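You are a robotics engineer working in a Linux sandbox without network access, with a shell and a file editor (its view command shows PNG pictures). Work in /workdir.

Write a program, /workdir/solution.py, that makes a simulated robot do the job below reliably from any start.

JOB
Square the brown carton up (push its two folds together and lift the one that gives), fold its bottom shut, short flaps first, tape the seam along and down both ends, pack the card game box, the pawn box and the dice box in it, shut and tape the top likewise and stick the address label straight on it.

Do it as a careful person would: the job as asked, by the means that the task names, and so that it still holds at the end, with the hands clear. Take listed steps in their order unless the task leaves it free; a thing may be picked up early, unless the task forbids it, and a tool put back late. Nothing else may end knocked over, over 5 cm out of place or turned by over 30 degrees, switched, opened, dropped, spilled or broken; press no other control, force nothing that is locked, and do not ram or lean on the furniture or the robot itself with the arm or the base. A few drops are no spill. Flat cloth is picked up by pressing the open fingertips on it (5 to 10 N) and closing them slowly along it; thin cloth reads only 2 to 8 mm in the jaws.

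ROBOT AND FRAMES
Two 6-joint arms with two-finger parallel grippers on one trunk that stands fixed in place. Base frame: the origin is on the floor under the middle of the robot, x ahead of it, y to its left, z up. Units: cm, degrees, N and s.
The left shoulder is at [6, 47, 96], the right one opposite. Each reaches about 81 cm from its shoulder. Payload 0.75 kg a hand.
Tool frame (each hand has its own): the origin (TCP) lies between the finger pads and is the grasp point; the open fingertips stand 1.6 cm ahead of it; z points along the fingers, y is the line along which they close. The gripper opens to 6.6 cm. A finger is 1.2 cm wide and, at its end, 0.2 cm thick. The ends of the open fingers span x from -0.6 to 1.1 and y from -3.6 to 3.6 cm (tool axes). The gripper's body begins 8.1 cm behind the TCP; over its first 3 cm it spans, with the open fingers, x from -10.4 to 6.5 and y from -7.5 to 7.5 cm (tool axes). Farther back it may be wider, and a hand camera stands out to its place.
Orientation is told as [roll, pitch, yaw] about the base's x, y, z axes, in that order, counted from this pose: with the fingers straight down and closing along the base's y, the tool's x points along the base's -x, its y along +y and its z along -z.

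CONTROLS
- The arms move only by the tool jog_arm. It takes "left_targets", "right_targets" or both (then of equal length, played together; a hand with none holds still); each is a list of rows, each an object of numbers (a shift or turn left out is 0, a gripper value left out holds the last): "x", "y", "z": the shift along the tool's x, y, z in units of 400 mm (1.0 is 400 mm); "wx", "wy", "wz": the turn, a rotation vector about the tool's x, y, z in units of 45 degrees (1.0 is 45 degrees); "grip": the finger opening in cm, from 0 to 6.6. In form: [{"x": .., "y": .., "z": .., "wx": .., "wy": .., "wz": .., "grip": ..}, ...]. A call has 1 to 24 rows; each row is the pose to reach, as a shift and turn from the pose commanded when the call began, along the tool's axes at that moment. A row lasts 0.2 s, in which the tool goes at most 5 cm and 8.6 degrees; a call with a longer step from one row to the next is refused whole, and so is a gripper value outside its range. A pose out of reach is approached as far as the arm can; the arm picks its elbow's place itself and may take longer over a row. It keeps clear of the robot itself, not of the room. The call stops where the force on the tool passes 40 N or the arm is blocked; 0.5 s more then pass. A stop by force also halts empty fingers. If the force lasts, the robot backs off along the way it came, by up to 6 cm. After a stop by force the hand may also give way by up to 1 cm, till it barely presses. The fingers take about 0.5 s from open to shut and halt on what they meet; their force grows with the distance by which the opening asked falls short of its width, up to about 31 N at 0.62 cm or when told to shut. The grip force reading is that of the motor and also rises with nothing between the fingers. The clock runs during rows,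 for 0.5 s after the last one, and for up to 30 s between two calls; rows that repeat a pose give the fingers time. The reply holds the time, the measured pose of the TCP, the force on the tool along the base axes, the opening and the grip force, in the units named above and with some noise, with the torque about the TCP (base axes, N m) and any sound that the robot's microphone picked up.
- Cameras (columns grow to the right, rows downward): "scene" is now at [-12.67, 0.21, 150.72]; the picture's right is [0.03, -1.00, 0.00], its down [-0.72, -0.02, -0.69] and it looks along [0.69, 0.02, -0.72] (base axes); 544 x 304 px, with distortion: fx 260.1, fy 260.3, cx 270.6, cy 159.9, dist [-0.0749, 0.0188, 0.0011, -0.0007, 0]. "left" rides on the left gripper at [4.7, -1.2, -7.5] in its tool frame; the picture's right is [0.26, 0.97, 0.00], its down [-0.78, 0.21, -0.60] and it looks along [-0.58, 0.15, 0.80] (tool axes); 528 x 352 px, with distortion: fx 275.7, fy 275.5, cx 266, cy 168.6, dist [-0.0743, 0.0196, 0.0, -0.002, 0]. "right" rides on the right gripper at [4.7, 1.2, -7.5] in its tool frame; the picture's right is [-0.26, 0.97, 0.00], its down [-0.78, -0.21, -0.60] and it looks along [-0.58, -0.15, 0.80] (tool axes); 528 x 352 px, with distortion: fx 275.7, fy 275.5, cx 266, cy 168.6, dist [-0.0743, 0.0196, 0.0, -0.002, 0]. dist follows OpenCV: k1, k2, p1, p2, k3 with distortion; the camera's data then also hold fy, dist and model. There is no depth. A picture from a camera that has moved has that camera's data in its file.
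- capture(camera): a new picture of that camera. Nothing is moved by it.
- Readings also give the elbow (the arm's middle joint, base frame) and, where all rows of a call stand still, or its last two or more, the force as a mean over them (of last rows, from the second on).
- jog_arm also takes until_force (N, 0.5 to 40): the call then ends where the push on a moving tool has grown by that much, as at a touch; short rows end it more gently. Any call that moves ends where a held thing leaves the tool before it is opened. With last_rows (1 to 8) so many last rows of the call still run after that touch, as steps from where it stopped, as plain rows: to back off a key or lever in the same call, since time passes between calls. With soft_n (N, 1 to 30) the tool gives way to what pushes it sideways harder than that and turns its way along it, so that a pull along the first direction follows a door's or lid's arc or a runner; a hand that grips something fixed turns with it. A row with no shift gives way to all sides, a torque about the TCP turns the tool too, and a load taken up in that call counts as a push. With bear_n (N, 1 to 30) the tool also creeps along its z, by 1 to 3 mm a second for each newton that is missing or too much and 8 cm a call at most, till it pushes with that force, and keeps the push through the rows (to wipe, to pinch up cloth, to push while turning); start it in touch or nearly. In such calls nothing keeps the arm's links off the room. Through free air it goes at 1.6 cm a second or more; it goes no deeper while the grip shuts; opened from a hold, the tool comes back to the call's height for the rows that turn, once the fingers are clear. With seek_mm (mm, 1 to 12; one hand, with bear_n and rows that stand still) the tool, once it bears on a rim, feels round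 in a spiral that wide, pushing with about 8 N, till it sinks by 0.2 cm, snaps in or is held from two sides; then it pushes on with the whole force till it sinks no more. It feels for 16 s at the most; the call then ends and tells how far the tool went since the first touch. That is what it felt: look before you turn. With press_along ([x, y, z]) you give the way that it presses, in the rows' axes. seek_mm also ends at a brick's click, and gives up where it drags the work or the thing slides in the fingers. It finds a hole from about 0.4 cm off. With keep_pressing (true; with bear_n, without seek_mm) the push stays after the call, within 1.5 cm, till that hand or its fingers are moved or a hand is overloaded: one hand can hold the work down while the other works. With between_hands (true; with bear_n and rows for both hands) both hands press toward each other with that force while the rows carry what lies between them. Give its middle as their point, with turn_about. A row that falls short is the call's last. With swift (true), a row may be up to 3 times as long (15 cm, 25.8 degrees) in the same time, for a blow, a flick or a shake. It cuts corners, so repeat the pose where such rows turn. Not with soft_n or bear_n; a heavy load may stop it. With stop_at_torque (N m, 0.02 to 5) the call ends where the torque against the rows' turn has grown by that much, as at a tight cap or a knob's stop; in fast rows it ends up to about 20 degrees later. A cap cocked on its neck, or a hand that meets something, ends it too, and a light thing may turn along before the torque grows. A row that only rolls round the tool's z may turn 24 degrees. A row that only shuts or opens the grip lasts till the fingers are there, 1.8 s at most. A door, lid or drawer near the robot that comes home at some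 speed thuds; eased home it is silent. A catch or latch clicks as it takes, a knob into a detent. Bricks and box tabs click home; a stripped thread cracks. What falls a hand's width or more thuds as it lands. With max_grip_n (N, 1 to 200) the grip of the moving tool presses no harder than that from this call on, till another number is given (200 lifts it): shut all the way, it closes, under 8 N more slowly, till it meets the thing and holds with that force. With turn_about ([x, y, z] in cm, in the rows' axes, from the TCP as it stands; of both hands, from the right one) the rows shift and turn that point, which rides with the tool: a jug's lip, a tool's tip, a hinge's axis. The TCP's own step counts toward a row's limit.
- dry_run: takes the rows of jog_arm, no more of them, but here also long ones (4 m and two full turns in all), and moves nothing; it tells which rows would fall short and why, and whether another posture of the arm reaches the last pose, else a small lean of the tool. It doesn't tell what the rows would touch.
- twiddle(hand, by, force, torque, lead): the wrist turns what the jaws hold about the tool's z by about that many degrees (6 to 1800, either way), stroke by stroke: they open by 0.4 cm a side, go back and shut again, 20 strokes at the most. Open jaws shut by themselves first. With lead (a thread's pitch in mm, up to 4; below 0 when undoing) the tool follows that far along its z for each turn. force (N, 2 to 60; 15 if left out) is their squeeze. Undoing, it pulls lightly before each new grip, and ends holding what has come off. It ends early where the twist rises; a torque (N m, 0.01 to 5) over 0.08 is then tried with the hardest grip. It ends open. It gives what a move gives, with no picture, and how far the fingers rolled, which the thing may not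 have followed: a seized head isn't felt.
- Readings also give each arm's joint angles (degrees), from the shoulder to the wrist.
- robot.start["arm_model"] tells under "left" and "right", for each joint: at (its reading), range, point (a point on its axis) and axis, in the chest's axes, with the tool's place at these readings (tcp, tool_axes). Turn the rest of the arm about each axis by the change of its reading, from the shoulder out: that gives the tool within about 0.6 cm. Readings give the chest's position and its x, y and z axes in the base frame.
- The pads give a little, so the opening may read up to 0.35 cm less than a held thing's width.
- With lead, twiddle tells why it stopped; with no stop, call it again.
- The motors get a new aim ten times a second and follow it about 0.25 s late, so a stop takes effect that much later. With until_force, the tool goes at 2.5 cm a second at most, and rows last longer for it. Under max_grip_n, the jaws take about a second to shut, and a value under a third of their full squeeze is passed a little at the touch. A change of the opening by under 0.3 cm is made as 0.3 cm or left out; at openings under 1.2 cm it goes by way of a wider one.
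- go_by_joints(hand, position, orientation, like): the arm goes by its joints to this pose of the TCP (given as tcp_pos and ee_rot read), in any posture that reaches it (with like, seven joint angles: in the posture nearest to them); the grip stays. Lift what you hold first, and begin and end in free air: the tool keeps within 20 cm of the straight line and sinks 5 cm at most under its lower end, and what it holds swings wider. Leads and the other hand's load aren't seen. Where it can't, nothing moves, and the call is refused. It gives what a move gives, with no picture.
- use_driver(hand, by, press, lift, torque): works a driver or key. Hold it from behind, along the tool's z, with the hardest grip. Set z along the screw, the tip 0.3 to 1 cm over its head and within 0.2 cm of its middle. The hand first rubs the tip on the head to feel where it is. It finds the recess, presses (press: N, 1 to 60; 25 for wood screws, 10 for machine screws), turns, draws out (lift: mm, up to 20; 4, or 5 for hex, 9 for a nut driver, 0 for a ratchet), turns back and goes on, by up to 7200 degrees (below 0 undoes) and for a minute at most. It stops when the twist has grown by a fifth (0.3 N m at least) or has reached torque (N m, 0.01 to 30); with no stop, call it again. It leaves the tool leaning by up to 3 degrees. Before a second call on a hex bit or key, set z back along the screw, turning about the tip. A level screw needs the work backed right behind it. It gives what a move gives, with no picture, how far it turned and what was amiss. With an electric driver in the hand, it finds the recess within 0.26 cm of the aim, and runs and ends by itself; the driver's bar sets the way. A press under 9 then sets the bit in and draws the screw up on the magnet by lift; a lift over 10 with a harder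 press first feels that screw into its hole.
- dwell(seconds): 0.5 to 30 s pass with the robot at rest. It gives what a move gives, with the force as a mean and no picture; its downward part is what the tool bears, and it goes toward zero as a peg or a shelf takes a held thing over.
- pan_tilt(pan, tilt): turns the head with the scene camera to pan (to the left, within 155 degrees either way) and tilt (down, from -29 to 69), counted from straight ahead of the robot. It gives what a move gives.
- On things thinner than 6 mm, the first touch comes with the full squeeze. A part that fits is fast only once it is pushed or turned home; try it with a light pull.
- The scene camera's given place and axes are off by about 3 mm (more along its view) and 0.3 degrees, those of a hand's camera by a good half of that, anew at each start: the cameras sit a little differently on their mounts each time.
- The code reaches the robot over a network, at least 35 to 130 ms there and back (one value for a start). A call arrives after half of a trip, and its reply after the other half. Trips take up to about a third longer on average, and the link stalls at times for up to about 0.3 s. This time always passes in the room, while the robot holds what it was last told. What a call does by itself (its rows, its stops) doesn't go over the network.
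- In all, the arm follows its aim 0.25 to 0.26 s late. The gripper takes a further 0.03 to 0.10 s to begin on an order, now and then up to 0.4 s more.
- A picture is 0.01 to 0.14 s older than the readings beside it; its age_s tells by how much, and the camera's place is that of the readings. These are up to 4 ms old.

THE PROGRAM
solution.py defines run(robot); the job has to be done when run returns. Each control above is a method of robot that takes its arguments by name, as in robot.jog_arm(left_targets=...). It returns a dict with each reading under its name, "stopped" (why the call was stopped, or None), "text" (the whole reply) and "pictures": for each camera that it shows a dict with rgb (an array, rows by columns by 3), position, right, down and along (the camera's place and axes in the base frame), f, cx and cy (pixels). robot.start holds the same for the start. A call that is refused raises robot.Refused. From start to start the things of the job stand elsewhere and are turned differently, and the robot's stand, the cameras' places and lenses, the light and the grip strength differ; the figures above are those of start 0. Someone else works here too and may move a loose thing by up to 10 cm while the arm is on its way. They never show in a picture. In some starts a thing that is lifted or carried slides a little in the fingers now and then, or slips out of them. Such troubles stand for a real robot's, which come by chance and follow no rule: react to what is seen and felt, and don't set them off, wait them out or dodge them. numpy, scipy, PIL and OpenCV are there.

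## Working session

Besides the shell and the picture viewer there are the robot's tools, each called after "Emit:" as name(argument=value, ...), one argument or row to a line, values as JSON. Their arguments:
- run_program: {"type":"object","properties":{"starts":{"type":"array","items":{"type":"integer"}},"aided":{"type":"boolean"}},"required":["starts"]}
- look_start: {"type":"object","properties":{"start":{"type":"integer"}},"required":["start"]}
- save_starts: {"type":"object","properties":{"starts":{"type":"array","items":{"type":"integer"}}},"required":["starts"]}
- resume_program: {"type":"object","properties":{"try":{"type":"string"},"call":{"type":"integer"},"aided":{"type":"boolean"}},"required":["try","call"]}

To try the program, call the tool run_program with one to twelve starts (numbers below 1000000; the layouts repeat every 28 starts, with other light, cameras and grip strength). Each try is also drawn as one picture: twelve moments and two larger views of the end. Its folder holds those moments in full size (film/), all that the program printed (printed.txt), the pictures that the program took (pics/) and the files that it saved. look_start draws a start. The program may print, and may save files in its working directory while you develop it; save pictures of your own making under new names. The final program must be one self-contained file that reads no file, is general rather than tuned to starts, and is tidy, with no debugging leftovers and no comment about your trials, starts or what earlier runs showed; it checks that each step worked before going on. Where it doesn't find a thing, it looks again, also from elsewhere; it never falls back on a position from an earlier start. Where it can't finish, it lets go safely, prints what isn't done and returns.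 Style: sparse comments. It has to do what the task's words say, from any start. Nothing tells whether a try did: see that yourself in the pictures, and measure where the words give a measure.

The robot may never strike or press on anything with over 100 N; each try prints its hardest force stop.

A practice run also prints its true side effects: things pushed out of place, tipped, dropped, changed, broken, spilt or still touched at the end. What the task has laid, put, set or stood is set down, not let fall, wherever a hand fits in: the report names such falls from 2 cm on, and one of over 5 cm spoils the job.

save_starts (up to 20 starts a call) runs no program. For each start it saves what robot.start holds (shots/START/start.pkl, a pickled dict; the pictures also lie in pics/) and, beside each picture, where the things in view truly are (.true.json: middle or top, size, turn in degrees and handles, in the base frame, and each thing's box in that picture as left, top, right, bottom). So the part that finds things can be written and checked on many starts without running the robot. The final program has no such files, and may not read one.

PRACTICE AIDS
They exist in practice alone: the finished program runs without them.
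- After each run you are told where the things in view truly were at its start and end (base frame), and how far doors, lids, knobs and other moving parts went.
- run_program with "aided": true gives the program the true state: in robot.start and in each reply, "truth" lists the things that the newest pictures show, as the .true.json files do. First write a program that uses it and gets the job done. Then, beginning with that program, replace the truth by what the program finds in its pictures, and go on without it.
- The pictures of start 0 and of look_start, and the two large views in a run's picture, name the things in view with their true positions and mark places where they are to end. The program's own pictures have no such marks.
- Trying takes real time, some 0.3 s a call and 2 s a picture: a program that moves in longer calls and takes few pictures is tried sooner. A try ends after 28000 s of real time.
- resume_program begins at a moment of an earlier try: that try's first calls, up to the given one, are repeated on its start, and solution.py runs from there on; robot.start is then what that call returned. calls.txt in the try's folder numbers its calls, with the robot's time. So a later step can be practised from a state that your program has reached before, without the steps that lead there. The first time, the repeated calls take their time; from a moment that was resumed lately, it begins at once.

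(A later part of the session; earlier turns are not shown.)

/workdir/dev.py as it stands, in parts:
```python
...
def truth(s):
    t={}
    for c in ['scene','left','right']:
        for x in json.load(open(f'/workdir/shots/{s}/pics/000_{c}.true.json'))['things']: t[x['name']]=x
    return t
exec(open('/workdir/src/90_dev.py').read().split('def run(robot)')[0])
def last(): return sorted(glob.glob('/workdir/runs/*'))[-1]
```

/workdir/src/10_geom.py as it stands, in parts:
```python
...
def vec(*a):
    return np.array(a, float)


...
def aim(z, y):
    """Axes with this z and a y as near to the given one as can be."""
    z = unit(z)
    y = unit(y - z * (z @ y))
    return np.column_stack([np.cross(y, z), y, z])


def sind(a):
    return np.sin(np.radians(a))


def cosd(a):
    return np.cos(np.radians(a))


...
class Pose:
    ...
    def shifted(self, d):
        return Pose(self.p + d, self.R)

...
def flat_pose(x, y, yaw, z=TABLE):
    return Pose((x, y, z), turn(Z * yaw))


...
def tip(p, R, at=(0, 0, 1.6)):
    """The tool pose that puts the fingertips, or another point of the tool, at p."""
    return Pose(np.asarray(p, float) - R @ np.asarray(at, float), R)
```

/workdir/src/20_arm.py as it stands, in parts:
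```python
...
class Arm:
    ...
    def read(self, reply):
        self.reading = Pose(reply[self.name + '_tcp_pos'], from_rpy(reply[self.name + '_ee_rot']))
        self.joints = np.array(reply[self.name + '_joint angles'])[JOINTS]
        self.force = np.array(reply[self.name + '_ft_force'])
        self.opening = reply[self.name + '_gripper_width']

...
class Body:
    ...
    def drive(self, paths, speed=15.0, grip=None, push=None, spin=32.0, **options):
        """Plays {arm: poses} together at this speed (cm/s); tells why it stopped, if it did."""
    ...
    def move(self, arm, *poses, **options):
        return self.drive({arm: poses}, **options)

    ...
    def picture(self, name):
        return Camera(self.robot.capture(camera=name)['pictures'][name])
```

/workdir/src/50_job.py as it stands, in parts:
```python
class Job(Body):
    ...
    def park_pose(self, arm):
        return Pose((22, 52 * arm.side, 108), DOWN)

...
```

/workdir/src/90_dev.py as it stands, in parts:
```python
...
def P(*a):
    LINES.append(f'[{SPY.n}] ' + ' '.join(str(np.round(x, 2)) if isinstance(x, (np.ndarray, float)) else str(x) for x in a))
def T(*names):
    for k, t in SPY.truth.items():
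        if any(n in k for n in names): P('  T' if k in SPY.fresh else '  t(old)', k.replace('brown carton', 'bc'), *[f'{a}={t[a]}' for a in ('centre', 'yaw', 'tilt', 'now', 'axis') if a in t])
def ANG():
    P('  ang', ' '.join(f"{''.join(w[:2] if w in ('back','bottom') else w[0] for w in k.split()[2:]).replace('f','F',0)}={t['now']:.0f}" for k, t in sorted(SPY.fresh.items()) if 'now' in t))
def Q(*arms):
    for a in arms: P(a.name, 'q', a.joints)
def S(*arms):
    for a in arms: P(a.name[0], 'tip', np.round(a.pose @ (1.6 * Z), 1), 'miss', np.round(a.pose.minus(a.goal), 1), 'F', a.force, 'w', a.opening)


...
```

```bash
cd /workdir && sed -i "s/={t\['now'\]:.0f}/={t['now']:.1f}/" src/90_dev.py && python3 - <<'E'
s=open('src/90_dev.py').read()
a=s.index('def ANG'); b=s.index('def Q(')
s=s[:a]+'''def ANG():
    f = {k[13:]: t['now'] for k, t in SPY.fresh.items() if 'now' in t}
    w = [v if 'back' not in k else 180 - v for k, v in f.items() if 'wall' in k]
    P('  wall', round(w[0], 1) if w else None, *[e + ' ' + ' '.join(f"{s[0]}={f[f'{s} {e} flap']:.0f}" for s in ('left', 'right', 'front', 'back') if f'{s} {e} flap' in f) for e in ('bottom', 'top')])
'''+s[b:]
open('src/90_dev.py','w').write(s)
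E
cat > exp/a.py <<'E'
def experiment(j):
    L, R = j.left, j.right
    j.drive({L: [j.park_pose(L).shifted(vec(10, -15, 0))], R: [j.park_pose(R).shifted(vec(10, 10, 0))]})
    j.picture('scene')
    C = flat_pose(46.4 + .39, -9.3 + .15, j.board.yaw)
    tl, tr = 22, 15
    RL, RR = aim(vec(0, -sind(tl), -cosd(tl)), X), aim(vec(0, sind(tr), -cosd(tr)), -X)
    l = lambda d, h: C @ tip((-1.0, 11 - d, h), RL, (-0.55, 0, 1.6))
    r = lambda d, h: C @ tip((-1.0, -27 + d, h), RR, (-0.55, 0, 1.6))
    j.drive({L: [l(-1, 8)], R: [r(-1, 8)]}, grip=4)
    j.drive({L: [l(-1, 0.3)], R: [r(-1, 0.4)]}, speed=8); S(L, R)
    u = C.R @ Y
    for f in (3, 6, 9, 12, 15):
        j.drive({L: [l(0, 0.1)], R: [r(0, 0.4)]}, speed=3, push={L: -f * u, R: f * u})
        j.drive({L: [l(0, 0.1)], R: [r(0, 2)]}, speed=2, push={L: -f * u, R: f * u}); S(L, R); ANG(); T('left wall')
        if SPY.truth['brown carton left wall']['now'] > 6: break
    j.picture('scene')
    for th, f in ((15, 6), (30, 4), (45, 4), (60, 4)):
        j.drive({L: [l(0, 0.1)], R: [r(16 * (1 - cosd(th)), 16 * sind(th) - 0.3)]}, speed=4, push={L: -f * u, R: f * u}); S(L, R); ANG(); T('left wall')
    j.picture('scene')
    j.move(R, R.goal.shifted(-4 * u), speed=3); ANG()
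    j.robot.dwell(seconds=2); ANG(); j.picture('scene')
E
./mk exp/a.py 007_start0 14
```

```text
(no output)
```

Emit:
resume_program(
  try="runs/007_start0",
  call=14,
  aided=true,
)

```text
start 0: the program ran to its end; ended at 52 s after 23 calls; force stops 0; side effects: parcel board is still touched; picture: runs/014_start0/film.png
truly, at the start (base frame, cm): card game box middle [38.0, 9.3, 77.0], turned -94.0 degrees; brown carton inside top [42.0, -8.8, 84.2], turned -97.0 degrees; pawn box middle [53.7, 5.5, 77.4], turned -16.0 degrees; dice box middle [33.9, 17.3, 76.9], turned -115.0 degrees; address label middle [60.5, 16.8, 83.4], turned -97.0 degrees; brown carton front bottom flap middle [37.4, -8.3, 76.1], turned to 0.0 degrees (shut 90.0, open 0.0); brown carton left bottom flap middle [38.1, -5.3, 76.7], turned to 0.0 degrees (shut 90.0, open 0.0); brown carton back bottom flap middle [35.6, -24.2, 77.0], turned to 0.0 degrees (shut 90.0, open 0.0); brown carton left wall middle [46.8, -6.3, 76.7], turned to 2.0 degrees (shut 90.0, open 0.0); brown carton back wall middle [44.6, -25.2, 77.0], turned to 178.0 degrees (shut 90.0, open 0.0); packing board middle [47.5, -17.5, 75.4], turned -97.0 degrees; label feeder middle [63.1, 16.5, 79.6], turned -97.0 degrees; brown carton left top flap middle [55.5, -7.3, 76.7], turned to 0.0 degrees (shut 90.0, open 0.0); brown carton front top flap middle [55.5, -10.4, 76.1], turned to 0.0 degrees (shut 90.0, open 0.0); brown carton back top flap middle [53.7, -26.2, 77.0], turned to 0.0 degrees (shut 90.0, open 0.0)
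truly, at the end (base frame, cm): brown carton middle [46.6, -9.7, 76.1], turned -96.0 degrees; card game box middle [38.0, 9.3, 77.0], turned -94.0 degrees; brown carton inside top [42.2, -9.2, 84.2], turned -96.0 degrees; pawn box middle [54.0, 5.4, 77.4], turned -14.0 degrees; dice box middle [33.9, 17.3, 76.9], turned -115.0 degrees; address label middle [60.5, 16.8, 83.4], turned -97.0 degrees; brown carton left wall middle [47.0, -6.4, 78.6], turned to 15.2 degrees (shut 90.0, open 0.0); brown carton left bottom flap middle [38.3, -5.4, 78.6], turned to 0.0 degrees (shut 90.0, open 0.0); brown carton back wall middle [44.9, -25.0, 80.7], turned to 164.8 degrees (shut 90.0, open 0.0); brown carton left top flap middle [55.7, -7.3, 78.6], turned to 0.0 degrees (shut 90.0, open 0.0); brown carton right wall middle [44.5, -28.3, 78.2], turned to 15.2 degrees (shut 90.0, open 0.0); brown carton front bottom flap middle [37.5, -8.6, 76.1], turned to 0.3 degrees (shut 90.0, open 0.0); brown carton back bottom flap middle [35.8, -24.0, 80.7], turned to 0.0 degrees (shut 90.0, open 0.0); brown carton right bottom flap middle [35.8, -27.3, 78.2], turned to 0.2 degrees (shut 90.0, open 0.0); brown carton front top flap middle [55.7, -10.7, 76.1], turned to 0.2 degrees (shut 90.0, open 0.0); brown carton back top flap middle [53.9, -26.0, 80.7], turned to 0.0 degrees (shut 90.0, open 0.0)
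truly, parts that move: brown carton front bottom flap turns from 90 (shut) to 0 (open) degrees: 0 at the start, 0 to 0.4 on the way, 0.3 at the end; brown carton left bottom flap turns from 90 (shut) to 0 (open) degrees: 0 at the start, 0 to 0 on the way, 0 at the end; brown carton back bottom flap turns from 90 (shut) to 0 (open) degrees: 0 at the start, 0 to 0 on the way, 0 at the end; brown carton left wall turns from 90 (shut) to 0 (open) degrees: 2 at the start, 2 to 64 on the way, 15.2 at the end; brown carton back wall turns from 90 (shut) to 0 (open) degrees: 178 at the start, 116 to 178 on the way, 164.8 at the end; brown carton left top flap turns from 90 (shut) to 0 (open) degrees: 0 at the start, 0 to 0 on the way, 0 at the end; brown carton front top flap turns from 90 (shut) to 0 (open) degrees: 0 at the start, 0 to 0.3 on the way, 0.2 at the end; brown carton back top flap turns from 90 (shut) to 0 (open) degrees: 0 at the start, 0 to 0 on the way, 0 at the end
```

```bash
cd /workdir && ./lg | cut -c1-150 && ./see 3 1 3
```

```text
runs/014_start0
[18] l tip [47.2  3.3 76.3] miss [-0.2 -0.3  0.1 -0.  -0.   0.3] F [-0.7  2.1  7.5] w 4.02
[18] r tip [ 42.6 -37.4  76.2] miss [-0.2  0.2 -0.1 -0.  -0.   0. ] F [ 0.6 -0.5  1.9] w 4.0
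[20] l tip [47.2  2.4 76.3] miss [-0.5 -0.2  0.5  0.1  0.   0.5] F [-3.4  8.   5.3] w 3.99
[20] r tip [ 42.5 -35.9  77.7] miss [ 0.2  0.1  0.2 -0.2  0.5 -0.1] F [ 0.8 -1.3 -4.4] w 4.0
[20]   wall 2.0 bottom l=0 f=0 b=0 top l=0 f=0 b=0
[20]   T bc left wall centre=[46.8, -6.1, 77.1] now=2.0 axis=[-0.99, 0.11, 0.0]
[22] l tip [47.3  2.1 76.3] miss [-0.5 -0.2  0.1  0.2 -0.3  0.5] F [-3.7 12.9  6.6] w 3.99
[22] r tip [ 42.6 -36.1  77.6] miss [ 0.3  0.1 -0.2 -0.1  0.3 -0.1] F [-0.1 -6.9 -4.5] w 4.0
[22]   wall 2.0 bottom l=0 f=0 b=0 top l=0 f=0 b=0
[22]   T bc left wall centre=[46.8, -6.3, 77.1] now=2.0 axis=[-0.99, 0.12, 0.0]
[24] l tip [47.3  2.1 76.3] miss [-0.5 -0.1  0.2  0.2 -0.3  0.5] F [-5.2 15.9  6.3] w 3.98
[24] r tip [ 42.7 -36.1  77.7] miss [ 0.5  0.1 -0.1 -0.   0.3 -0.1] F [-0.6 -9.7 -3.7] w 4.0
[24]   wall 2.0 bottom l=0 f=0 b=0 top l=0 f=0 b=0
[24]   T bc left wall centre=[46.9, -6.3, 77.1] now=2.0 axis=[-0.99, 0.11, 0.0]
[26] l tip [47.4  2.  76.3] miss [-0.9 -0.2  0.4  0.3 -0.3  0.5] F [ 2.8 15.9  3.5] w 3.99
[26] r tip [ 42.7 -36.2  77.7] miss [ 0.5  0.4 -0.2 -0.   0.2 -0.1] F [ -2.3 -16.3  -3.2] w 4.0
[26]   wall 2.0 bottom l=0 f=0 b=0 top l=0 f=0 b=0
[26]   T bc left wall centre=[46.9, -6.4, 77.1] now=2.0 axis=[-0.99, 0.12, 0.01]
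[28] l tip [47.4  2.  76.3] miss [-1.3 -0.2  0.4  0.3 -0.4  0.4] F [ 5.  17.1  7.3] w 3.99
[28] r tip [ 42.8 -36.2  77.9] miss [ 0.8 -0.3  0.   0.1  0.2  0.2] F [  1.5 -17.5  -2. ] w 4.0
[28]   wall 8.6 bottom l=0 f=0 b=0 top l=0 f=0 b=0
[28]   T bc left wall centre=[47.0, -6.4, 77.7] now=8.6 axis=[-0.99, 0.11, 0.0]
[30] l tip [47.4  2.  76.3] miss [-1.1 -0.1  0.3  0.3 -0.4  0.5] F [-5.1 12.7  4.5] w 3.99
[30] r tip [ 42.9 -36.   79.5] miss [ 0.3  0.2 -0.   0.1 -0.1 -0.1] F [-0.5 -8.1 -3.8] w 4.0
[30]   wall 12.4 bottom l=0 r=0 f=0 b=0 top l=0 f=0 b=0
[30]   T bc left wall centre=[47.0, -6.3, 78.4] now=12.4 axis=[-0.99, 0.11, 0.0]
[31] l tip [47.4  2.  76.3] miss [-0.8 -0.1  0.4  0.3 -0.4  0.5] F [2.1 4.6 9.2] w 3.99
[31] r tip [ 43.2 -35.5  83.4] miss [-0.3 -0.4 -0.3  0.2 -1.2 -0.1] F [ -2.2 -10.4  -1.2] w 4.0
[31]   wall 12.4 bottom l=0 r=0 f=0 b=0 top l=0 f=0 b=0
[31]   T bc left wall centre=[47.1, -6.0, 79.1] now=12.4 axis=[-0.99, 0.11, 0.0]
[32] l tip [47.4  2.  76.3] miss [-0.8 -0.1  0.5  0.3 -0.4  0.5] F [1.6 4.5 7.5] w 4.0
[32] r tip [ 43.5 -31.8  87.1] miss [ 0.2 -0.7  0.   0.2 -0.1  0.3] F [-0.8 -6.2  0.1] w 4.0
[32]   wall 46.5 bottom l=0 r=0 f=0 b=0 top l=0 f=0 b=0
[32]   T bc left wall centre=[47.3, -4.1, 82.3] now=46.5 axis=[-0.99, 0.11, 0.0]
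[33] l tip [47.4  2.  76.3] miss [-0.8 -0.1  0.4  0.3 -0.4  0.5] F [1.1 4.2 9.5] w 4.0
[33] r tip [ 43.7 -28.   89.9] miss [ 0.6 -1.  -0.1  0.   0.4  0.6] F [-1.2 -3.3  0. ] w 3.99
[33]   wall 63.9 bottom l=0 r=0 f=0 b=0 top l=0 f=0 b=0
[33]   T bc left wall centre=[47.5, -2.2, 83.7] now=63.9 axis=[-0.99, 0.12, 0.0]
[35]   wall 35.9 bottom l=0 r=0 f=0 b=0 top l=0 f=0 b=0
[36]   wall 15.2 bottom l=0 r=0 f=0 b=0 top l=0 f=0 b=0
[37] real time 75.87
```

```bash
cd /workdir && cat > exp/a.py <<'E'
def experiment(j):
    L, R = j.left, j.right
    C = flat_pose(46.6 + .39, -9.7 + .15, j.board.yaw)
    l = lambda tl, h=0.3: C @ tip((-1.0, 11, h), aim(vec(0, -sind(tl), -cosd(tl)), X), (-0.55, 0, 1.6))
    r = lambda th, tr=30: C @ tip((-1.0, -11 - 16 * cosd(th), 16 * sind(th) - 0.3 - th / 80), aim(vec(0, sind(tr), -cosd(tr)), -X), (-0.55, 0, 1.6))
    u = C.R @ Y
    def go(ths, tl=45, f=3, h=0.5):
        j.drive({L: [l(tl, h)], R: [r(t, max(15, t - 55)) for t in ths]}, speed=6, push={L: -f * u, R: f * u}); S(L, R); ANG()
    def watch():
        for s in (0.5, 1, 3): j.robot.dwell(seconds=s); ANG()
    go([70, 80, 90]); j.picture('scene')
    go([80, 70, 60, 50, 40, 30, 20], f=0); watch()
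    go([30, 40, 50, 60, 70, 80, 90]); j.robot.dwell(seconds=15); ANG()
    go([80, 70, 60, 50, 40, 30, 20], f=0); watch()
    go([30, 40, 50, 60, 70, 80, 90, 100, 110], tl=52, h=2); j.picture('scene')
    go([100, 90, 80, 70, 60, 50, 40, 30, 20], f=0); watch(); j.picture('scene')
E
./mk exp/a.py 014_start0 33
```

```text
(no output)
```

Emit:
resume_program(
  try="runs/014_start0",
  call=33,
  aided=true,
)

```text
start 0: the program ran to its end; ended at 112 s after 21 calls; force stops 0; side effects: parcel board is still touched; swap pawns is still touched; picture: runs/015_start0/film.png
truly, at the start (base frame, cm): card game box middle [38.0, 9.3, 77.0], turned -94.0 degrees; brown carton inside top [42.0, -8.8, 84.2], turned -97.0 degrees; pawn box middle [53.7, 5.5, 77.4], turned -16.0 degrees; dice box middle [33.9, 17.3, 76.9], turned -115.0 degrees; address label middle [60.5, 16.8, 83.4], turned -97.0 degrees; brown carton front bottom flap middle [37.4, -8.3, 76.1], turned to 0.0 degrees (shut 90.0, open 0.0); brown carton left bottom flap middle [38.1, -5.3, 76.7], turned to 0.0 degrees (shut 90.0, open 0.0); brown carton back bottom flap middle [35.6, -24.2, 77.0], turned to 0.0 degrees (shut 90.0, open 0.0); brown carton left wall middle [46.8, -6.3, 76.7], turned to 2.0 degrees (shut 90.0, open 0.0); brown carton back wall middle [44.6, -25.2, 77.0], turned to 178.0 degrees (shut 90.0, open 0.0); packing board middle [47.5, -17.5, 75.4], turned -97.0 degrees; label feeder middle [63.1, 16.5, 79.6], turned -97.0 degrees; brown carton left top flap middle [55.5, -7.3, 76.7], turned to 0.0 degrees (shut 90.0, open 0.0); brown carton front top flap middle [55.5, -10.4, 76.1], turned to 0.0 degrees (shut 90.0, open 0.0); brown carton back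 top flap middle [53.7, -26.2, 77.0], turned to 0.0 degrees (shut 90.0, open 0.0)
truly, at the end (base frame, cm): brown carton middle [48.8, -9.5, 76.1], turned -96.0 degrees; card game box middle [38.0, 9.3, 77.0], turned -94.0 degrees; brown carton inside top [44.4, -9.0, 84.2], turned -96.0 degrees; pawn box middle [55.1, 6.1, 77.4], turned -6.0 degrees; dice box middle [33.9, 17.3, 76.9], turned -115.0 degrees; address label middle [60.5, 16.8, 83.4], turned -97.0 degrees; brown carton left wall middle [49.2, -5.6, 79.9], turned to 25.3 degrees (shut 90.0, open 0.0); brown carton right wall middle [47.0, -27.7, 79.5], turned to 25.3 degrees (shut 90.0, open 0.0); brown carton right bottom flap middle [38.3, -26.8, 79.5], turned to 0.2 degrees (shut 90.0, open 0.0); brown carton left bottom flap middle [40.5, -4.8, 79.9], turned to 0.0 degrees (shut 90.0, open 0.0); blue tape gun middle [43.3, -48.8, 78.8], turned 3.0 degrees; brown carton back wall middle [47.4, -23.8, 83.3], turned to 154.7 degrees (shut 90.0, open 0.0); brown carton left top flap middle [57.9, -6.5, 79.9], turned to 0.0 degrees (shut 90.0, open 0.0); brown carton back bottom flap middle [38.3, -23.0, 83.3], turned to 0.1 degrees (shut 90.0, open 0.0); brown carton front bottom flap middle [39.7, -8.6, 76.1], turned to 0.3 degrees (shut 90.0, open 0.0); brown carton front top flap middle [57.9, -10.3, 76.1], turned to 0.2 degrees (shut 90.0, open 0.0)
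truly, parts that move: brown carton front bottom flap turns from 90 (shut) to 0 (open) degrees: 0 at the start, 0 to 0.4 on the way, 0.3 at the end; brown carton left bottom flap turns from 90 (shut) to 0 (open) degrees: 0 at the start, 0 to 0 on the way, 0 at the end; brown carton back bottom flap turns from 90 (shut) to 0 (open) degrees: 0 at the start, 0 to 0.1 on the way, 0.1 at the end; brown carton left wall turns from 90 (shut) to 0 (open) degrees: 2 at the start, 2 to 63.9 on the way, 25.3 at the end; brown carton back wall turns from 90 (shut) to 0 (open) degrees: 178 at the start, 116.1 to 178 on the way, 154.7 at the end; brown carton left top flap turns from 90 (shut) to 0 (open) degrees: 0 at the start, 0 to 0 on the way, 0 at the end; brown carton front top flap turns from 90 (shut) to 0 (open) degrees: 0 at the start, 0 to 0.3 on the way, 0.2 at the end; brown carton back top flap turns from 90 (shut) to 0 (open) degrees: 0 at the start, 0 to 0.1 on the way, 0.1 at the end
```

```bash
cd /workdir && ./lg | cut -c1-110 && ./see 3 1 3
```

```text
runs/015_start0
[34] l tip [47.8  1.9 76.6] miss [-0.7 -0.3  0.6  0.5  0.   0.6] F [1.  2.7 7.6] w 4.0
[34] r tip [ 44.4 -20.4  90.1] miss [ 0.3  0.4  0.5 -0.3  0.4 -0.1] F [-0.4  0.3  2. ] w 4.0
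[34]   wall 50.5 bottom l=0 f=0 b=0 top l=0 f=0 b=0
[36] l tip [47.6  1.7 76.6] miss [-1.  -0.3  0.5  0.3 -0.2  0.6] F [ 0.9 -1.4  8.2] w 4.0
[36] r tip [ 42.9 -36.   80.7] miss [-0.1  0.2 -0.2 -0.1 -0.1 -0. ] F [ 0.5 -0.3  2. ] w 4.0
[36]   wall 23.6 bottom l=0 r=0 f=0 b=0 top l=0 f=0
[37]   wall 23.6 bottom l=0 r=0 f=0 b=0 top l=0 f=0
[38]   wall 23.6 bottom l=0 r=0 f=0 b=0 top l=0 f=0
[39]   wall 23.6 bottom l=0 r=0 f=0 b=0 top l=0 f=0
[40] l tip [47.1  1.2 76.6] miss [-1.2 -0.2  0.1 -0.2 -0.7  0.6] F [ 3.  -0.8  6.7] w 4.0
[40] r tip [ 44.5 -20.2  90. ] miss [ 0.2  0.4  0.3 -0.2  0.6 -0.2] F [-0.6 -0.4  1.6] w 4.0
[40]   wall 46.2 bottom l=0 r=0 f=0 b=0 top l=0 f=0 b=0
[41]   wall 45.8 bottom l=0 r=0 f=0 b=0 top l=0 f=0 b=0
[42] l tip [47.7  1.8 76.6] miss [-1.  -0.2  0.7  0.4 -0.1  0.6] F [-0.1  0.9 11.1] w 4.0
[42] r tip [ 43.  -35.9  80.7] miss [-0.1  0.4 -0.1 -0.  -0.   0. ] F [0.5 0.  2.2] w 4.0
[42]   wall 24.6 bottom l=0 r=0 f=0 b=0 top l=0 f=0
[43]   wall 24.6 bottom l=0 r=0 f=0 b=0 top l=0 f=0
[44]   wall 24.6 bottom l=0 r=0 f=0 b=0 top l=0 f=0
[45]   wall 24.6 bottom l=0 r=0 f=0 b=0 top l=0 f=0
[47] l tip [48.4  2.8 77.9] miss [-0.4 -0.6  1.1  1.1  1.   0.4] F [ 5.4  6.5 -0.1] w 4.03
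[47] r tip [ 46.8 -16.8  89.4] miss [ 0.3 -1.4 -1.8  1.4 -1.5  0.6] F [ -1.5 -13.6  10.7] w 4.0
[47]   wall 23.2 bottom l=0 r=0 f=0 b=0 top l=0 b=0
[50] l tip [48.1  2.2 76.6] miss [-0.5 -0.5  0.7  0.8  0.3  0.6] F [-3.2  5.5  7.4] w 3.98
[50] r tip [ 43.  -35.8  80.6] miss [ 0.   0.3  0.1 -0.   0.  -0.1] F [0.5 0.4 0.8] w 4.0
[50]   wall 25.3 bottom l=0 r=0 f=0 b=0 top l=0 f=0 b=0
[51]   wall 25.3 bottom l=0 r=0 f=0 b=0 top l=0 f=0 b=0
[52]   wall 25.3 bottom l=0 r=0 f=0 b=0 top l=0 f=0 b=0
[53]   wall 25.3 bottom l=0 r=0 f=0 b=0 top l=0 f=0 b=0
[54] real time 165.09
```

```bash
cd /workdir && ls runs | tail -3 && ./see 3 1.5 3
```

```text
013_start0
014_start0
015_start0
```

View /workdir/runs/015_start0/film.png

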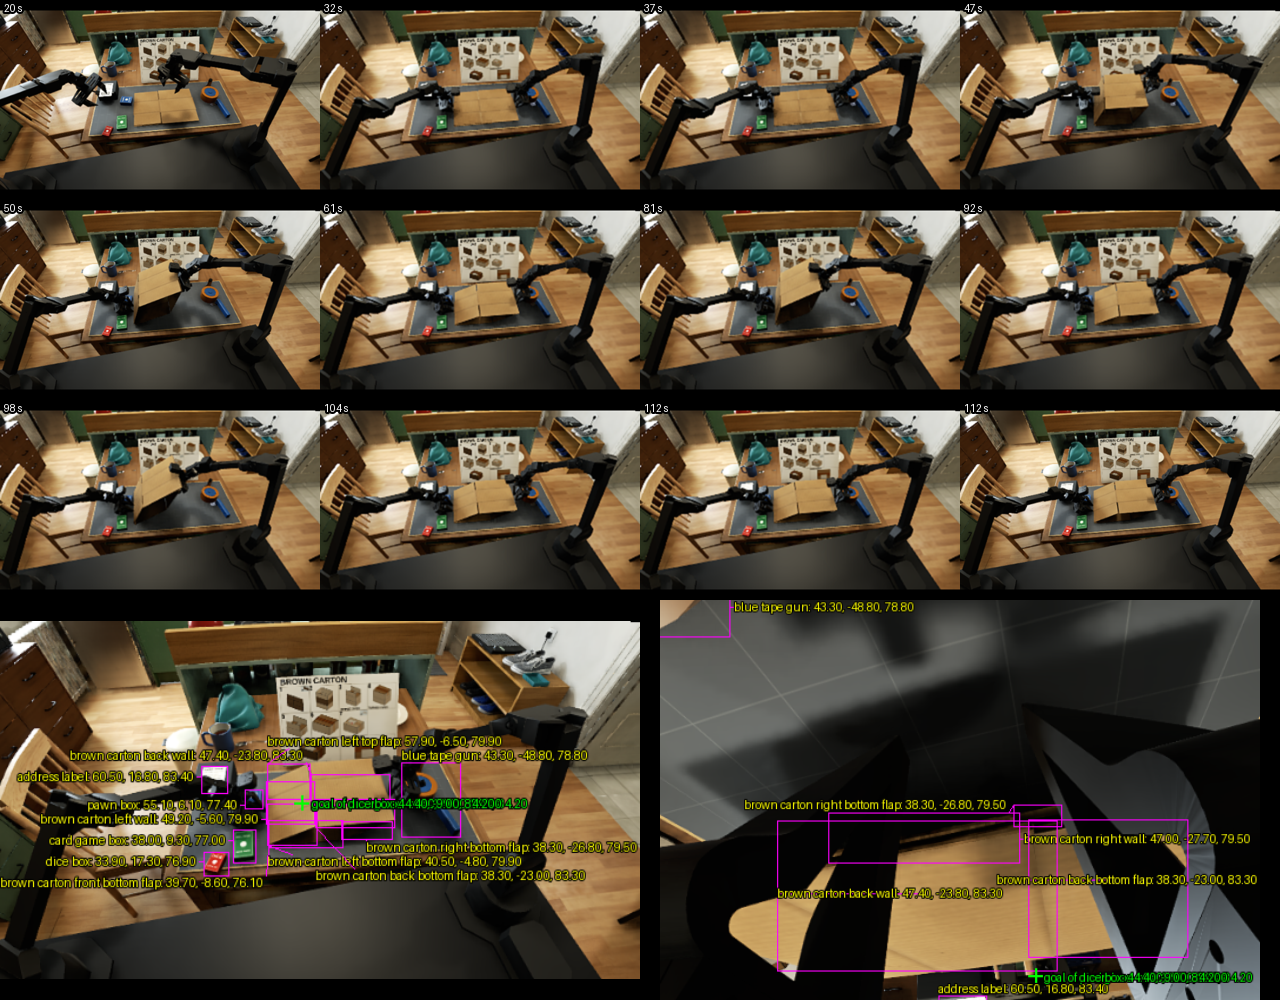

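```bash
cd /workdir
cat > exp/a.py <<'E'
def experiment(j):
    L, R = j.left, j.right
    C = flat_pose(46.6 + .39, -9.7 + .15, j.board.yaw)
    l = lambda tl, h=0.3: C @ tip((-1.0, 11, h), aim(vec(0, -sind(tl), -cosd(tl)), X), (0.55, 0, 1.6))
    def r(th, s, tr): return C @ tip((-1.0, -11 - 16 * cosd(th), 16 * sind(th) + 0.4), aim(vec(0, sind(tr), -cosd(tr)), -X), (-0.55 - 0.34 * s, 0, 1.6 - s))
    u = C.R @ Y
    def go(ths, tl=45, f=3, h=0.2):
        j.drive({L: [l(tl, h)], R: [r(t, 2.5, np.interp(t, [50, 90], [15, -5])) for t in ths]}, speed=8, push={L: -f * u, R: f * u}); S(L, R); ANG(); T('left wall')
    def watch():
        j.move(R, R.goal.shifted(-3 * u), speed=8)
        for s in (0.5, 3): j.robot.dwell(seconds=s); ANG()
    go([72, 80, 90]); j.picture('scene')
    go([80, 70, 60, 50, 40, 30, 25], f=0); watch()
    go([25, 30, 40, 50, 60, 70, 80, 90]); j.robot.dwell(seconds=10); ANG()
    go([80, 70, 60, 50, 40, 30, 25], f=0); watch()
    go([25, 30, 40, 50, 60, 70, 80, 90]); go([100, 110], tl=55, h=1.5); j.picture('scene')
    go([100, 90, 80, 70, 60, 50, 40, 30, 25], f=0); watch(); j.picture('scene')
E
./mk exp/a.py 014_start0 33
```

```text
(no output)
```

Emit:
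resume_program(
  try="runs/014_start0",
  call=33,
  aided=true,
)

```text
start 0: the program ran to its end; ended at 96 s after 20 calls; force stops 0; side effects: parcel board is still touched; picture: runs/016_start0/film.png
truly, at the start (base frame, cm): card game box middle [38.0, 9.3, 77.0], turned -94.0 degrees; brown carton inside top [42.0, -8.8, 84.2], turned -97.0 degrees; pawn box middle [53.7, 5.5, 77.4], turned -16.0 degrees; dice box middle [33.9, 17.3, 76.9], turned -115.0 degrees; address label middle [60.5, 16.8, 83.4], turned -97.0 degrees; brown carton front bottom flap middle [37.4, -8.3, 76.1], turned to 0.0 degrees (shut 90.0, open 0.0); brown carton left bottom flap middle [38.1, -5.3, 76.7], turned to 0.0 degrees (shut 90.0, open 0.0); brown carton back bottom flap middle [35.6, -24.2, 77.0], turned to 0.0 degrees (shut 90.0, open 0.0); brown carton left wall middle [46.8, -6.3, 76.7], turned to 2.0 degrees (shut 90.0, open 0.0); brown carton back wall middle [44.6, -25.2, 77.0], turned to 178.0 degrees (shut 90.0, open 0.0); packing board middle [47.5, -17.5, 75.4], turned -97.0 degrees; label feeder middle [63.1, 16.5, 79.6], turned -97.0 degrees; brown carton left top flap middle [55.5, -7.3, 76.7], turned to 0.0 degrees (shut 90.0, open 0.0); brown carton front top flap middle [55.5, -10.4, 76.1], turned to 0.0 degrees (shut 90.0, open 0.0); brown carton back top flap middle [53.7, -26.2, 77.0], turned to 0.0 degrees (shut 90.0, open 0.0)
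truly, at the end (base frame, cm): brown carton middle [48.0, -10.3, 76.1], turned -96.0 degrees; card game box middle [38.0, 9.3, 77.0], turned -94.0 degrees; brown carton inside top [43.6, -9.9, 84.2], turned -96.0 degrees; pawn box middle [55.3, 5.1, 77.4], turned -13.0 degrees; dice box middle [33.9, 17.3, 76.9], turned -115.0 degrees; address label middle [60.5, 16.8, 83.4], turned -97.0 degrees; brown carton left wall middle [48.7, -3.9, 82.9], turned to 54.1 degrees (shut 90.0, open 0.0); blue tape gun middle [43.3, -48.8, 78.8], turned 3.0 degrees; brown carton left bottom flap middle [40.0, -3.0, 82.9], turned to 0.0 degrees (shut 90.0, open 0.0); brown carton left top flap middle [57.4, -4.8, 82.9], turned to 0.0 degrees (shut 90.0, open 0.0); brown carton right wall middle [46.4, -26.1, 82.6], turned to 54.1 degrees (shut 90.0, open 0.0); brown carton right bottom flap middle [37.7, -25.2, 82.6], turned to 0.2 degrees (shut 90.0, open 0.0); brown carton front bottom flap middle [38.9, -9.4, 76.1], turned to 0.3 degrees (shut 90.0, open 0.0); brown carton right top flap middle [55.1, -27.0, 82.6], turned to 0.1 degrees (shut 90.0, open 0.0); packing board middle [47.5, -17.5, 75.4], turned -97.0 degrees; brown carton back wall middle [47.1, -19.7, 89.4], turned to 125.9 degrees (shut 90.0, open 0.0)
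truly, parts that move: brown carton front bottom flap turns from 90 (shut) to 0 (open) degrees: 0 at the start, 0 to 0.4 on the way, 0.3 at the end; brown carton left bottom flap turns from 90 (shut) to 0 (open) degrees: 0 at the start, 0 to 0 on the way, 0 at the end; brown carton back bottom flap turns from 90 (shut) to 0 (open) degrees: 0 at the start, 0 to 0 on the way, 0 at the end; brown carton left wall turns from 90 (shut) to 0 (open) degrees: 2 at the start, 2 to 120.4 on the way, 54.1 at the end; brown carton back wall turns from 90 (shut) to 0 (open) degrees: 178 at the start, 59.6 to 178 on the way, 125.9 at the end; brown carton left top flap turns from 90 (shut) to 0 (open) degrees: 0 at the start, 0 to 0 on the way, 0 at the end; brown carton front top flap turns from 90 (shut) to 0 (open) degrees: 0 at the start, 0 to 0 on the way, 0 at the end; brown carton back top flap turns from 90 (shut) to 0 (open) degrees: 0 at the start, 0 to 0 on the way, 0 at the end
```

```bash
cd /workdir && ./lg | cut -c1-110 && ./see 3 1 3
```

```text
runs/016_start0
[34] l tip [48.2  2.  76.6] miss [-0.2 -0.3  0.8  1.   0.9  0.1] F [0.7 6.5 6.7] w 4.05
[34] r tip [ 45.  -21.4  91.3] miss [ 1.7 -1.7  0.1  0.4  0.6  1.3] F [-2.8 -3.  14.3] w 3.98
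[34]   wall 91.4 bottom l=0 r=0 f=0 b=0 top l=0 r=0 b=0
[34]   T bc left wall centre=[48.5, 1.4, 85.0] now=91.4 axis=[-0.99, 0.12, 0.0]
[36] l tip [48.2  1.9 76.6] miss [-0.5 -0.3  1.2  1.   0.8  0.1] F [2.2 0.8 9.7] w 3.96
[36] r tip [ 43.1 -35.7  80.2] miss [-0.1  0.1 -0.4  0.  -0.2 -0.1] F [ 0.8 -1.4  2.8] w 4.0
[36]   wall 20.3 bottom l=0 r=0 f=0 b=0 top l=0 r=0
[36]   T bc left wall centre=[47.7, -6.1, 79.5] now=20.3 axis=[-0.99, 0.13, 0.0]
[38]   wall 20.1 bottom l=0 r=0 f=0 b=0 top l=0 r=0
[39]   wall 20.1 bottom l=0 r=0 f=0 b=0 top l=0 r=0
[40] l tip [48.1  1.7 76.6] miss [-0.8 -0.3  1.1  0.9  0.6  0.1] F [ 3.4  6.9 11.2] w 4.0
[40] r tip [ 45.2 -21.5  91.3] miss [ 1.7 -2.  -0.2  0.6  0.5  1.4] F [-1.2 -4.4 14.4] w 3.98
[40]   wall 92.7 bottom l=0 r=0 f=0 b=0 top l=0 r=0 b=0
[40]   T bc left wall centre=[49.3, 1.1, 85.3] now=92.7 axis=[-0.99, 0.13, 0.0]
[41]   wall 93.3 bottom l=0 r=0 f=0 b=0 top l=0 r=0 b=0
[42] l tip [47.9  1.5 76.6] miss [-0.7 -0.3  1.   0.7  0.4  0.1] F [0.5 1.6 9.6] w 3.99
[42] r tip [ 43.1 -35.7  80.3] miss [ 0.  -0.  -0.3  0.1 -0.2 -0. ] F [ 0.9 -1.2  2.2] w 4.0
[42]   wall 24.2 bottom l=0 r=0 f=0 b=0 top l=0 r=0
[42]   T bc left wall centre=[48.2, -6.3, 80.8] now=24.2 axis=[-0.99, 0.13, 0.0]
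[44]   wall 24.2 bottom l=0 r=0 f=0 b=0 top l=0 r=0
[45]   wall 24.2 bottom l=0 r=0 f=0 b=0 top l=0 r=0
[46] l tip [47.6  1.3 76.6] miss [-0.5  0.2  1.   0.4  0.2  0.1] F [-0.9  4.3  7.1] w 4.0
[46] r tip [ 44.8 -21.4  91.2] miss [ 1.6 -1.5  0.8  0.1  0.5  1.3] F [-3.3 -4.4 14.2] w 4.0
[46]   wall 95.1 bottom l=0 r=0 f=0 b=0 top l=0 r=0 b=0
[46]   T bc left wall centre=[48.4, 1.3, 86.0] now=95.1 axis=[-1.0, 0.07, 0.0]
[47] l tip [48.8  2.7 77.9] miss [-0.5  0.4  2.3  1.6  1.5 -0. ] F [ 5.4  6.6 -2.3] w 3.99
[47] r tip [ 45.6 -16.3  90.3] miss [ 1.7 -1.3  0.4  0.3  0.2  1.3] F [-4.3 -7.6 14.1] w 4.0
[47]   wall 119.9 bottom l=0 r=0 f=0 b=0 top l=0 r=0 b=0
[47]   T bc left wall centre=[49.6, 3.3, 87.3] now=119.9 axis=[-0.99, 0.12, 0.0]
[49] l tip [48.   1.7 76.6] miss [ 0.2 -0.4  0.7  0.8  0.6  0.1] F [-3.2  3.7  4.7] w 4.0
[49] r tip [ 43.1 -35.4  80.1] miss [-0.1  0.2  0.1  0.   0.  -0.2] F [ 1.1 -0.3  1.7] w 4.0
[49]   wall 54.1 bottom l=0 r=0 f=0 b=0 top l=0 r=0
[49]   T bc left wall centre=[48.7, -3.9, 82.9] now=54.1 axis=[-0.99, 0.1, 0.0]
[51]   wall 54.1 bottom l=0 r=0 f=0 top l=0 r=0
[52]   wall 54.1 bottom l=0 r=0 f=0 top l=0 r=0
[53] real time 123.9
```

View /workdir/runs/016_start0/film.png

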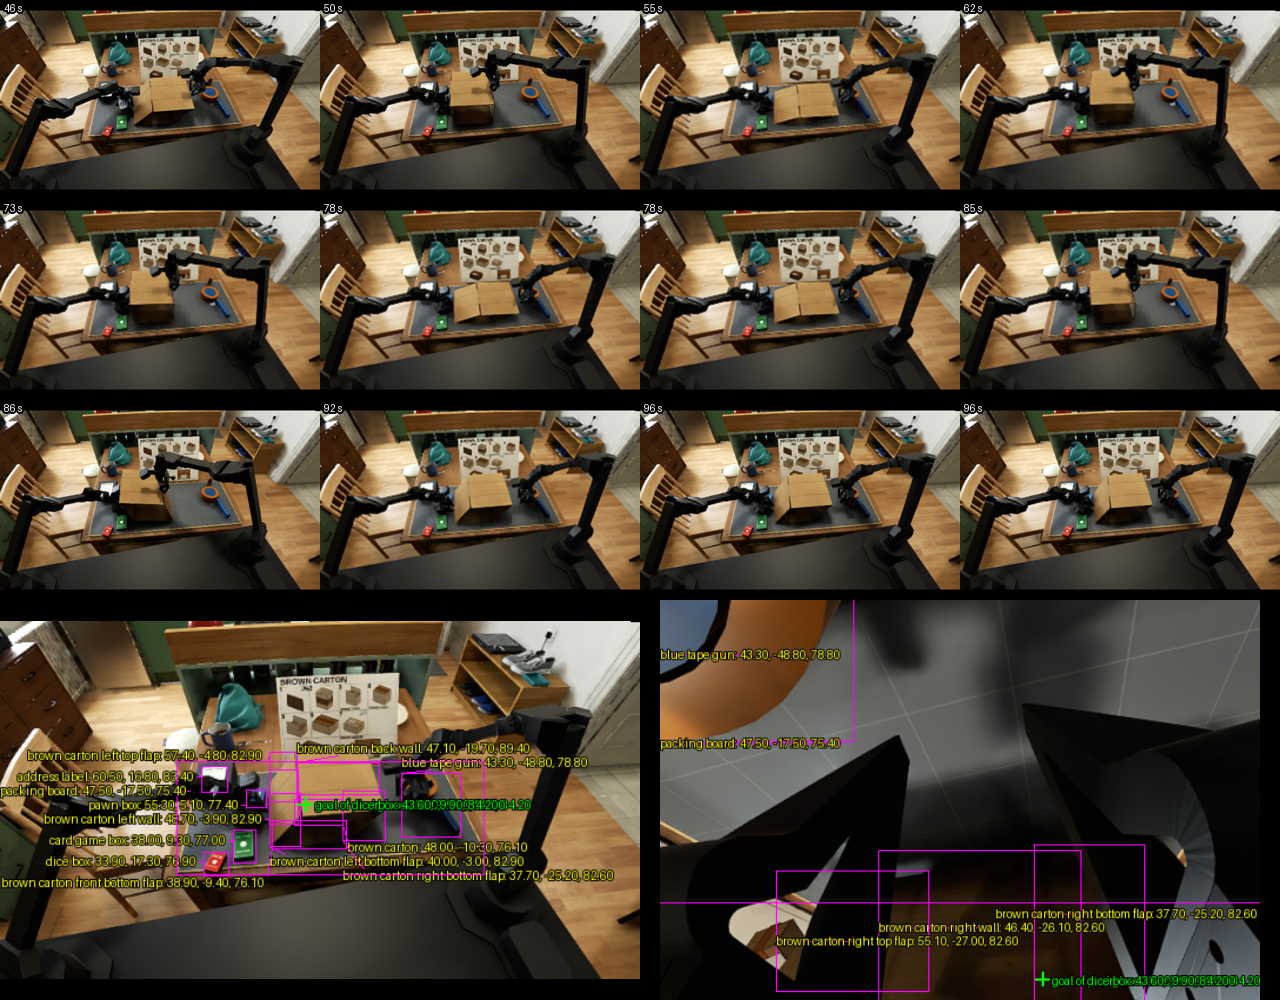

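```bash
cd /workdir && cat > exp/a.py <<'E'
def experiment(j):
    L, R = j.left, j.right
    C = flat_pose(47.6 + .39, -9.7 + .15, j.board.yaw)
    u = C.R @ Y
    def r(th, s, tr): return C @ tip((-1.0, -11 - 16 * cosd(th), 16 * sind(th) + 0.4), aim(vec(0, sind(tr), -cosd(tr)), -X), (-0.55 - 0.34 * s, 0, 1.6 - s))
    j.drive({L: [L.goal.shifted(-12 * u)], R: [R.goal.shifted(-12 * u + 0.5 * Z)]}, speed=5, push={L: -3 * u, R: 3 * u}); S(L, R); ANG(); T('left wall')
    C = C.shifted(-12 * u)
    j.move(L, L.goal.shifted(8 * u + 3 * Z), L.goal.shifted(20 * u + 16 * Z)); ANG(); j.picture('scene')
    for th in (110, 130, 150):
        j.move(R, r(th - 10, 2, -5), r(th, 2, -5), speed=6, push={R: 1.5 * u}); S(R); ANG(); T('left wall')
    j.picture('scene')
    j.move(R, R.goal.shifted(vec(0, -3, 6)), R.goal.shifted(vec(0, -14, 14)), speed=8); ANG()
    for s in (0.5, 1, 3, 10): j.robot.dwell(seconds=s); ANG()
    T('left wall'); j.picture('scene')
E
./mk exp/a.py 016_start0 34
```

```text
(no output)
```

Emit:
resume_program(
  try="runs/016_start0",
  call=34,
  aided=true,
)

```text
start 0: the program ran to its end; ended at 50 s after 0 calls; force stops 0; side effects: parcel board is still touched; swap carton right is still touched; swap carton left is still touched; picture: runs/017_start0/film.png
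truly, at the start (base frame, cm): card game box middle [38.0, 9.3, 77.0], turned -94.0 degrees; brown carton inside top [42.0, -8.8, 84.2], turned -97.0 degrees; pawn box middle [53.7, 5.5, 77.4], turned -16.0 degrees; dice box middle [33.9, 17.3, 76.9], turned -115.0 degrees; address label middle [60.5, 16.8, 83.4], turned -97.0 degrees; brown carton front bottom flap middle [37.4, -8.3, 76.1], turned to 0.0 degrees (shut 90.0, open 0.0); brown carton left bottom flap middle [38.1, -5.3, 76.7], turned to 0.0 degrees (shut 90.0, open 0.0); brown carton back bottom flap middle [35.6, -24.2, 77.0], turned to 0.0 degrees (shut 90.0, open 0.0); brown carton left wall middle [46.8, -6.3, 76.7], turned to 2.0 degrees (shut 90.0, open 0.0); brown carton back wall middle [44.6, -25.2, 77.0], turned to 178.0 degrees (shut 90.0, open 0.0); packing board middle [47.5, -17.5, 75.4], turned -97.0 degrees; label feeder middle [63.1, 16.5, 79.6], turned -97.0 degrees; brown carton left top flap middle [55.5, -7.3, 76.7], turned to 0.0 degrees (shut 90.0, open 0.0); brown carton front top flap middle [55.5, -10.4, 76.1], turned to 0.0 degrees (shut 90.0, open 0.0); brown carton back top flap middle [53.7, -26.2, 77.0], turned to 0.0 degrees (shut 90.0, open 0.0)
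truly, at the end (base frame, cm): brown carton middle [47.2, -9.6, 76.4], turned -97.0 degrees; card game box middle [38.0, 9.3, 77.0], turned -94.0 degrees; brown carton inside top [42.7, -9.3, 84.6], turned -97.0 degrees; pawn box middle [55.0, 5.2, 77.4], turned -12.0 degrees; dice box middle [33.9, 17.3, 76.9], turned -115.0 degrees; address label middle [60.5, 16.8, 83.4], turned -97.0 degrees; brown carton left wall middle [48.5, 1.4, 85.0], turned to 91.4 degrees (shut 90.0, open 0.0); brown carton right wall middle [45.8, -20.8, 84.3], turned to 91.4 degrees (shut 90.0, open 0.0); brown carton left bottom flap middle [39.9, 2.5, 85.0], turned to 0.0 degrees (shut 90.0, open 0.0); brown carton right bottom flap middle [37.1, -19.7, 84.2], turned to 0.2 degrees (shut 90.0, open 0.0); brown carton back wall middle [47.1, -9.8, 92.8], turned to 88.6 degrees (shut 90.0, open 0.0); brown carton left top flap middle [57.2, 0.3, 85.0], turned to 0.0 degrees (shut 90.0, open 0.0); brown carton right top flap middle [54.4, -21.9, 84.2], turned to 0.1 degrees (shut 90.0, open 0.0); brown carton back bottom flap middle [38.1, -8.6, 92.8], turned to 0.0 degrees (shut 90.0, open 0.0); brown carton front bottom flap middle [38.1, -8.5, 76.4], turned to 0.4 degrees (shut 90.0, open 0.0); brown carton back top flap middle [56.2, -10.9, 92.8], turned to 0.0 degrees (shut 90.0, open 0.0)
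truly, parts that move: brown carton front bottom flap turns from 90 (shut) to 0 (open) degrees: 0 at the start, 0 to 0.4 on the way, 0.4 at the end; brown carton left bottom flap turns from 90 (shut) to 0 (open) degrees: 0 at the start, 0 to 0 on the way, 0 at the end; brown carton back bottom flap turns from 90 (shut) to 0 (open) degrees: 0 at the start, 0 to 0 on the way, 0 at the end; brown carton left wall turns from 90 (shut) to 0 (open) degrees: 2 at the start, 2 to 91.4 on the way, 91.4 at the end; brown carton back wall turns from 90 (shut) to 0 (open) degrees: 178 at the start, 88.6 to 178 on the way, 88.6 at the end; brown carton left top flap turns from 90 (shut) to 0 (open) degrees: 0 at the start, 0 to 0 on the way, 0 at the end; brown carton front top flap turns from 90 (shut) to 0 (open) degrees: 0 at the start, 0 to 0 on the way, 0 at the end; brown carton back top flap turns from 90 (shut) to 0 (open) degrees: 0 at the start, 0 to 0 on the way, 0 at the end
```

```bash
cd /workdir && ./lg | cut -c1-110 && ./see 3 1 3
```

```text
runs/017_start0
[34] Traceback (most recent call last):
  File "solution.py", line 592, in run
    experiment(job)
    ~~~~~~~~~~^^^^^
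  File "solution.py", line 605, in experiment
    j.drive({L: [L.goal.shifted(-12 * u)], R: [R.goal.shifted(-12 * u + 0.5 * Z)]}, speed=5, push={L: -3 * u, 
    ~~~~~~~^^^^^^^^^^^^^^^^^^^^^^^^^^^^^^^^^^^^^^^^^^^^^^^^^^^^^^^^^^^^^^^^^^^^^^^^^^^^^^^^^^^^^^^^^^^^^^^^^^^
  File "solution.py", line 324, in drive
    plans = {arm: arm.plan(poses[1:], [arm.push + (pushes[arm] - arm.push) * min(1, i / ramp)
                  ~~~~~~~~^^^^^^^^^^^^^^^^^^^^^^^^^^^^^^^^^^^^^^^^^^^^^^^^^^^^^^^^^^^^^^^^^^^
                                       for i in range(1, len(poses))]) for arm, poses in fine.items()}
                                       ^^^^^^^^^^^^^^^^^^^^^^^^^^^^^^^
  File "solution.py", line 284, in plan
    raise Failed(f'the {self.name} hand cannot reach {np.round(pose.p)}')
<run_path>.Failed: the left hand cannot reach [46. -7. 78.]

[34] real time 0.05ls: cannot access 'runs/017_start0/pics/*.png': No such file or directory
Traceback (most recent call last):
  File "/workdir/mont.py", line 16, in <module>
    H=max(i.shape[0] for i in ims);W=max(i.shape[1] for i in ims)
ValueError: max() iterable argument is empty
```

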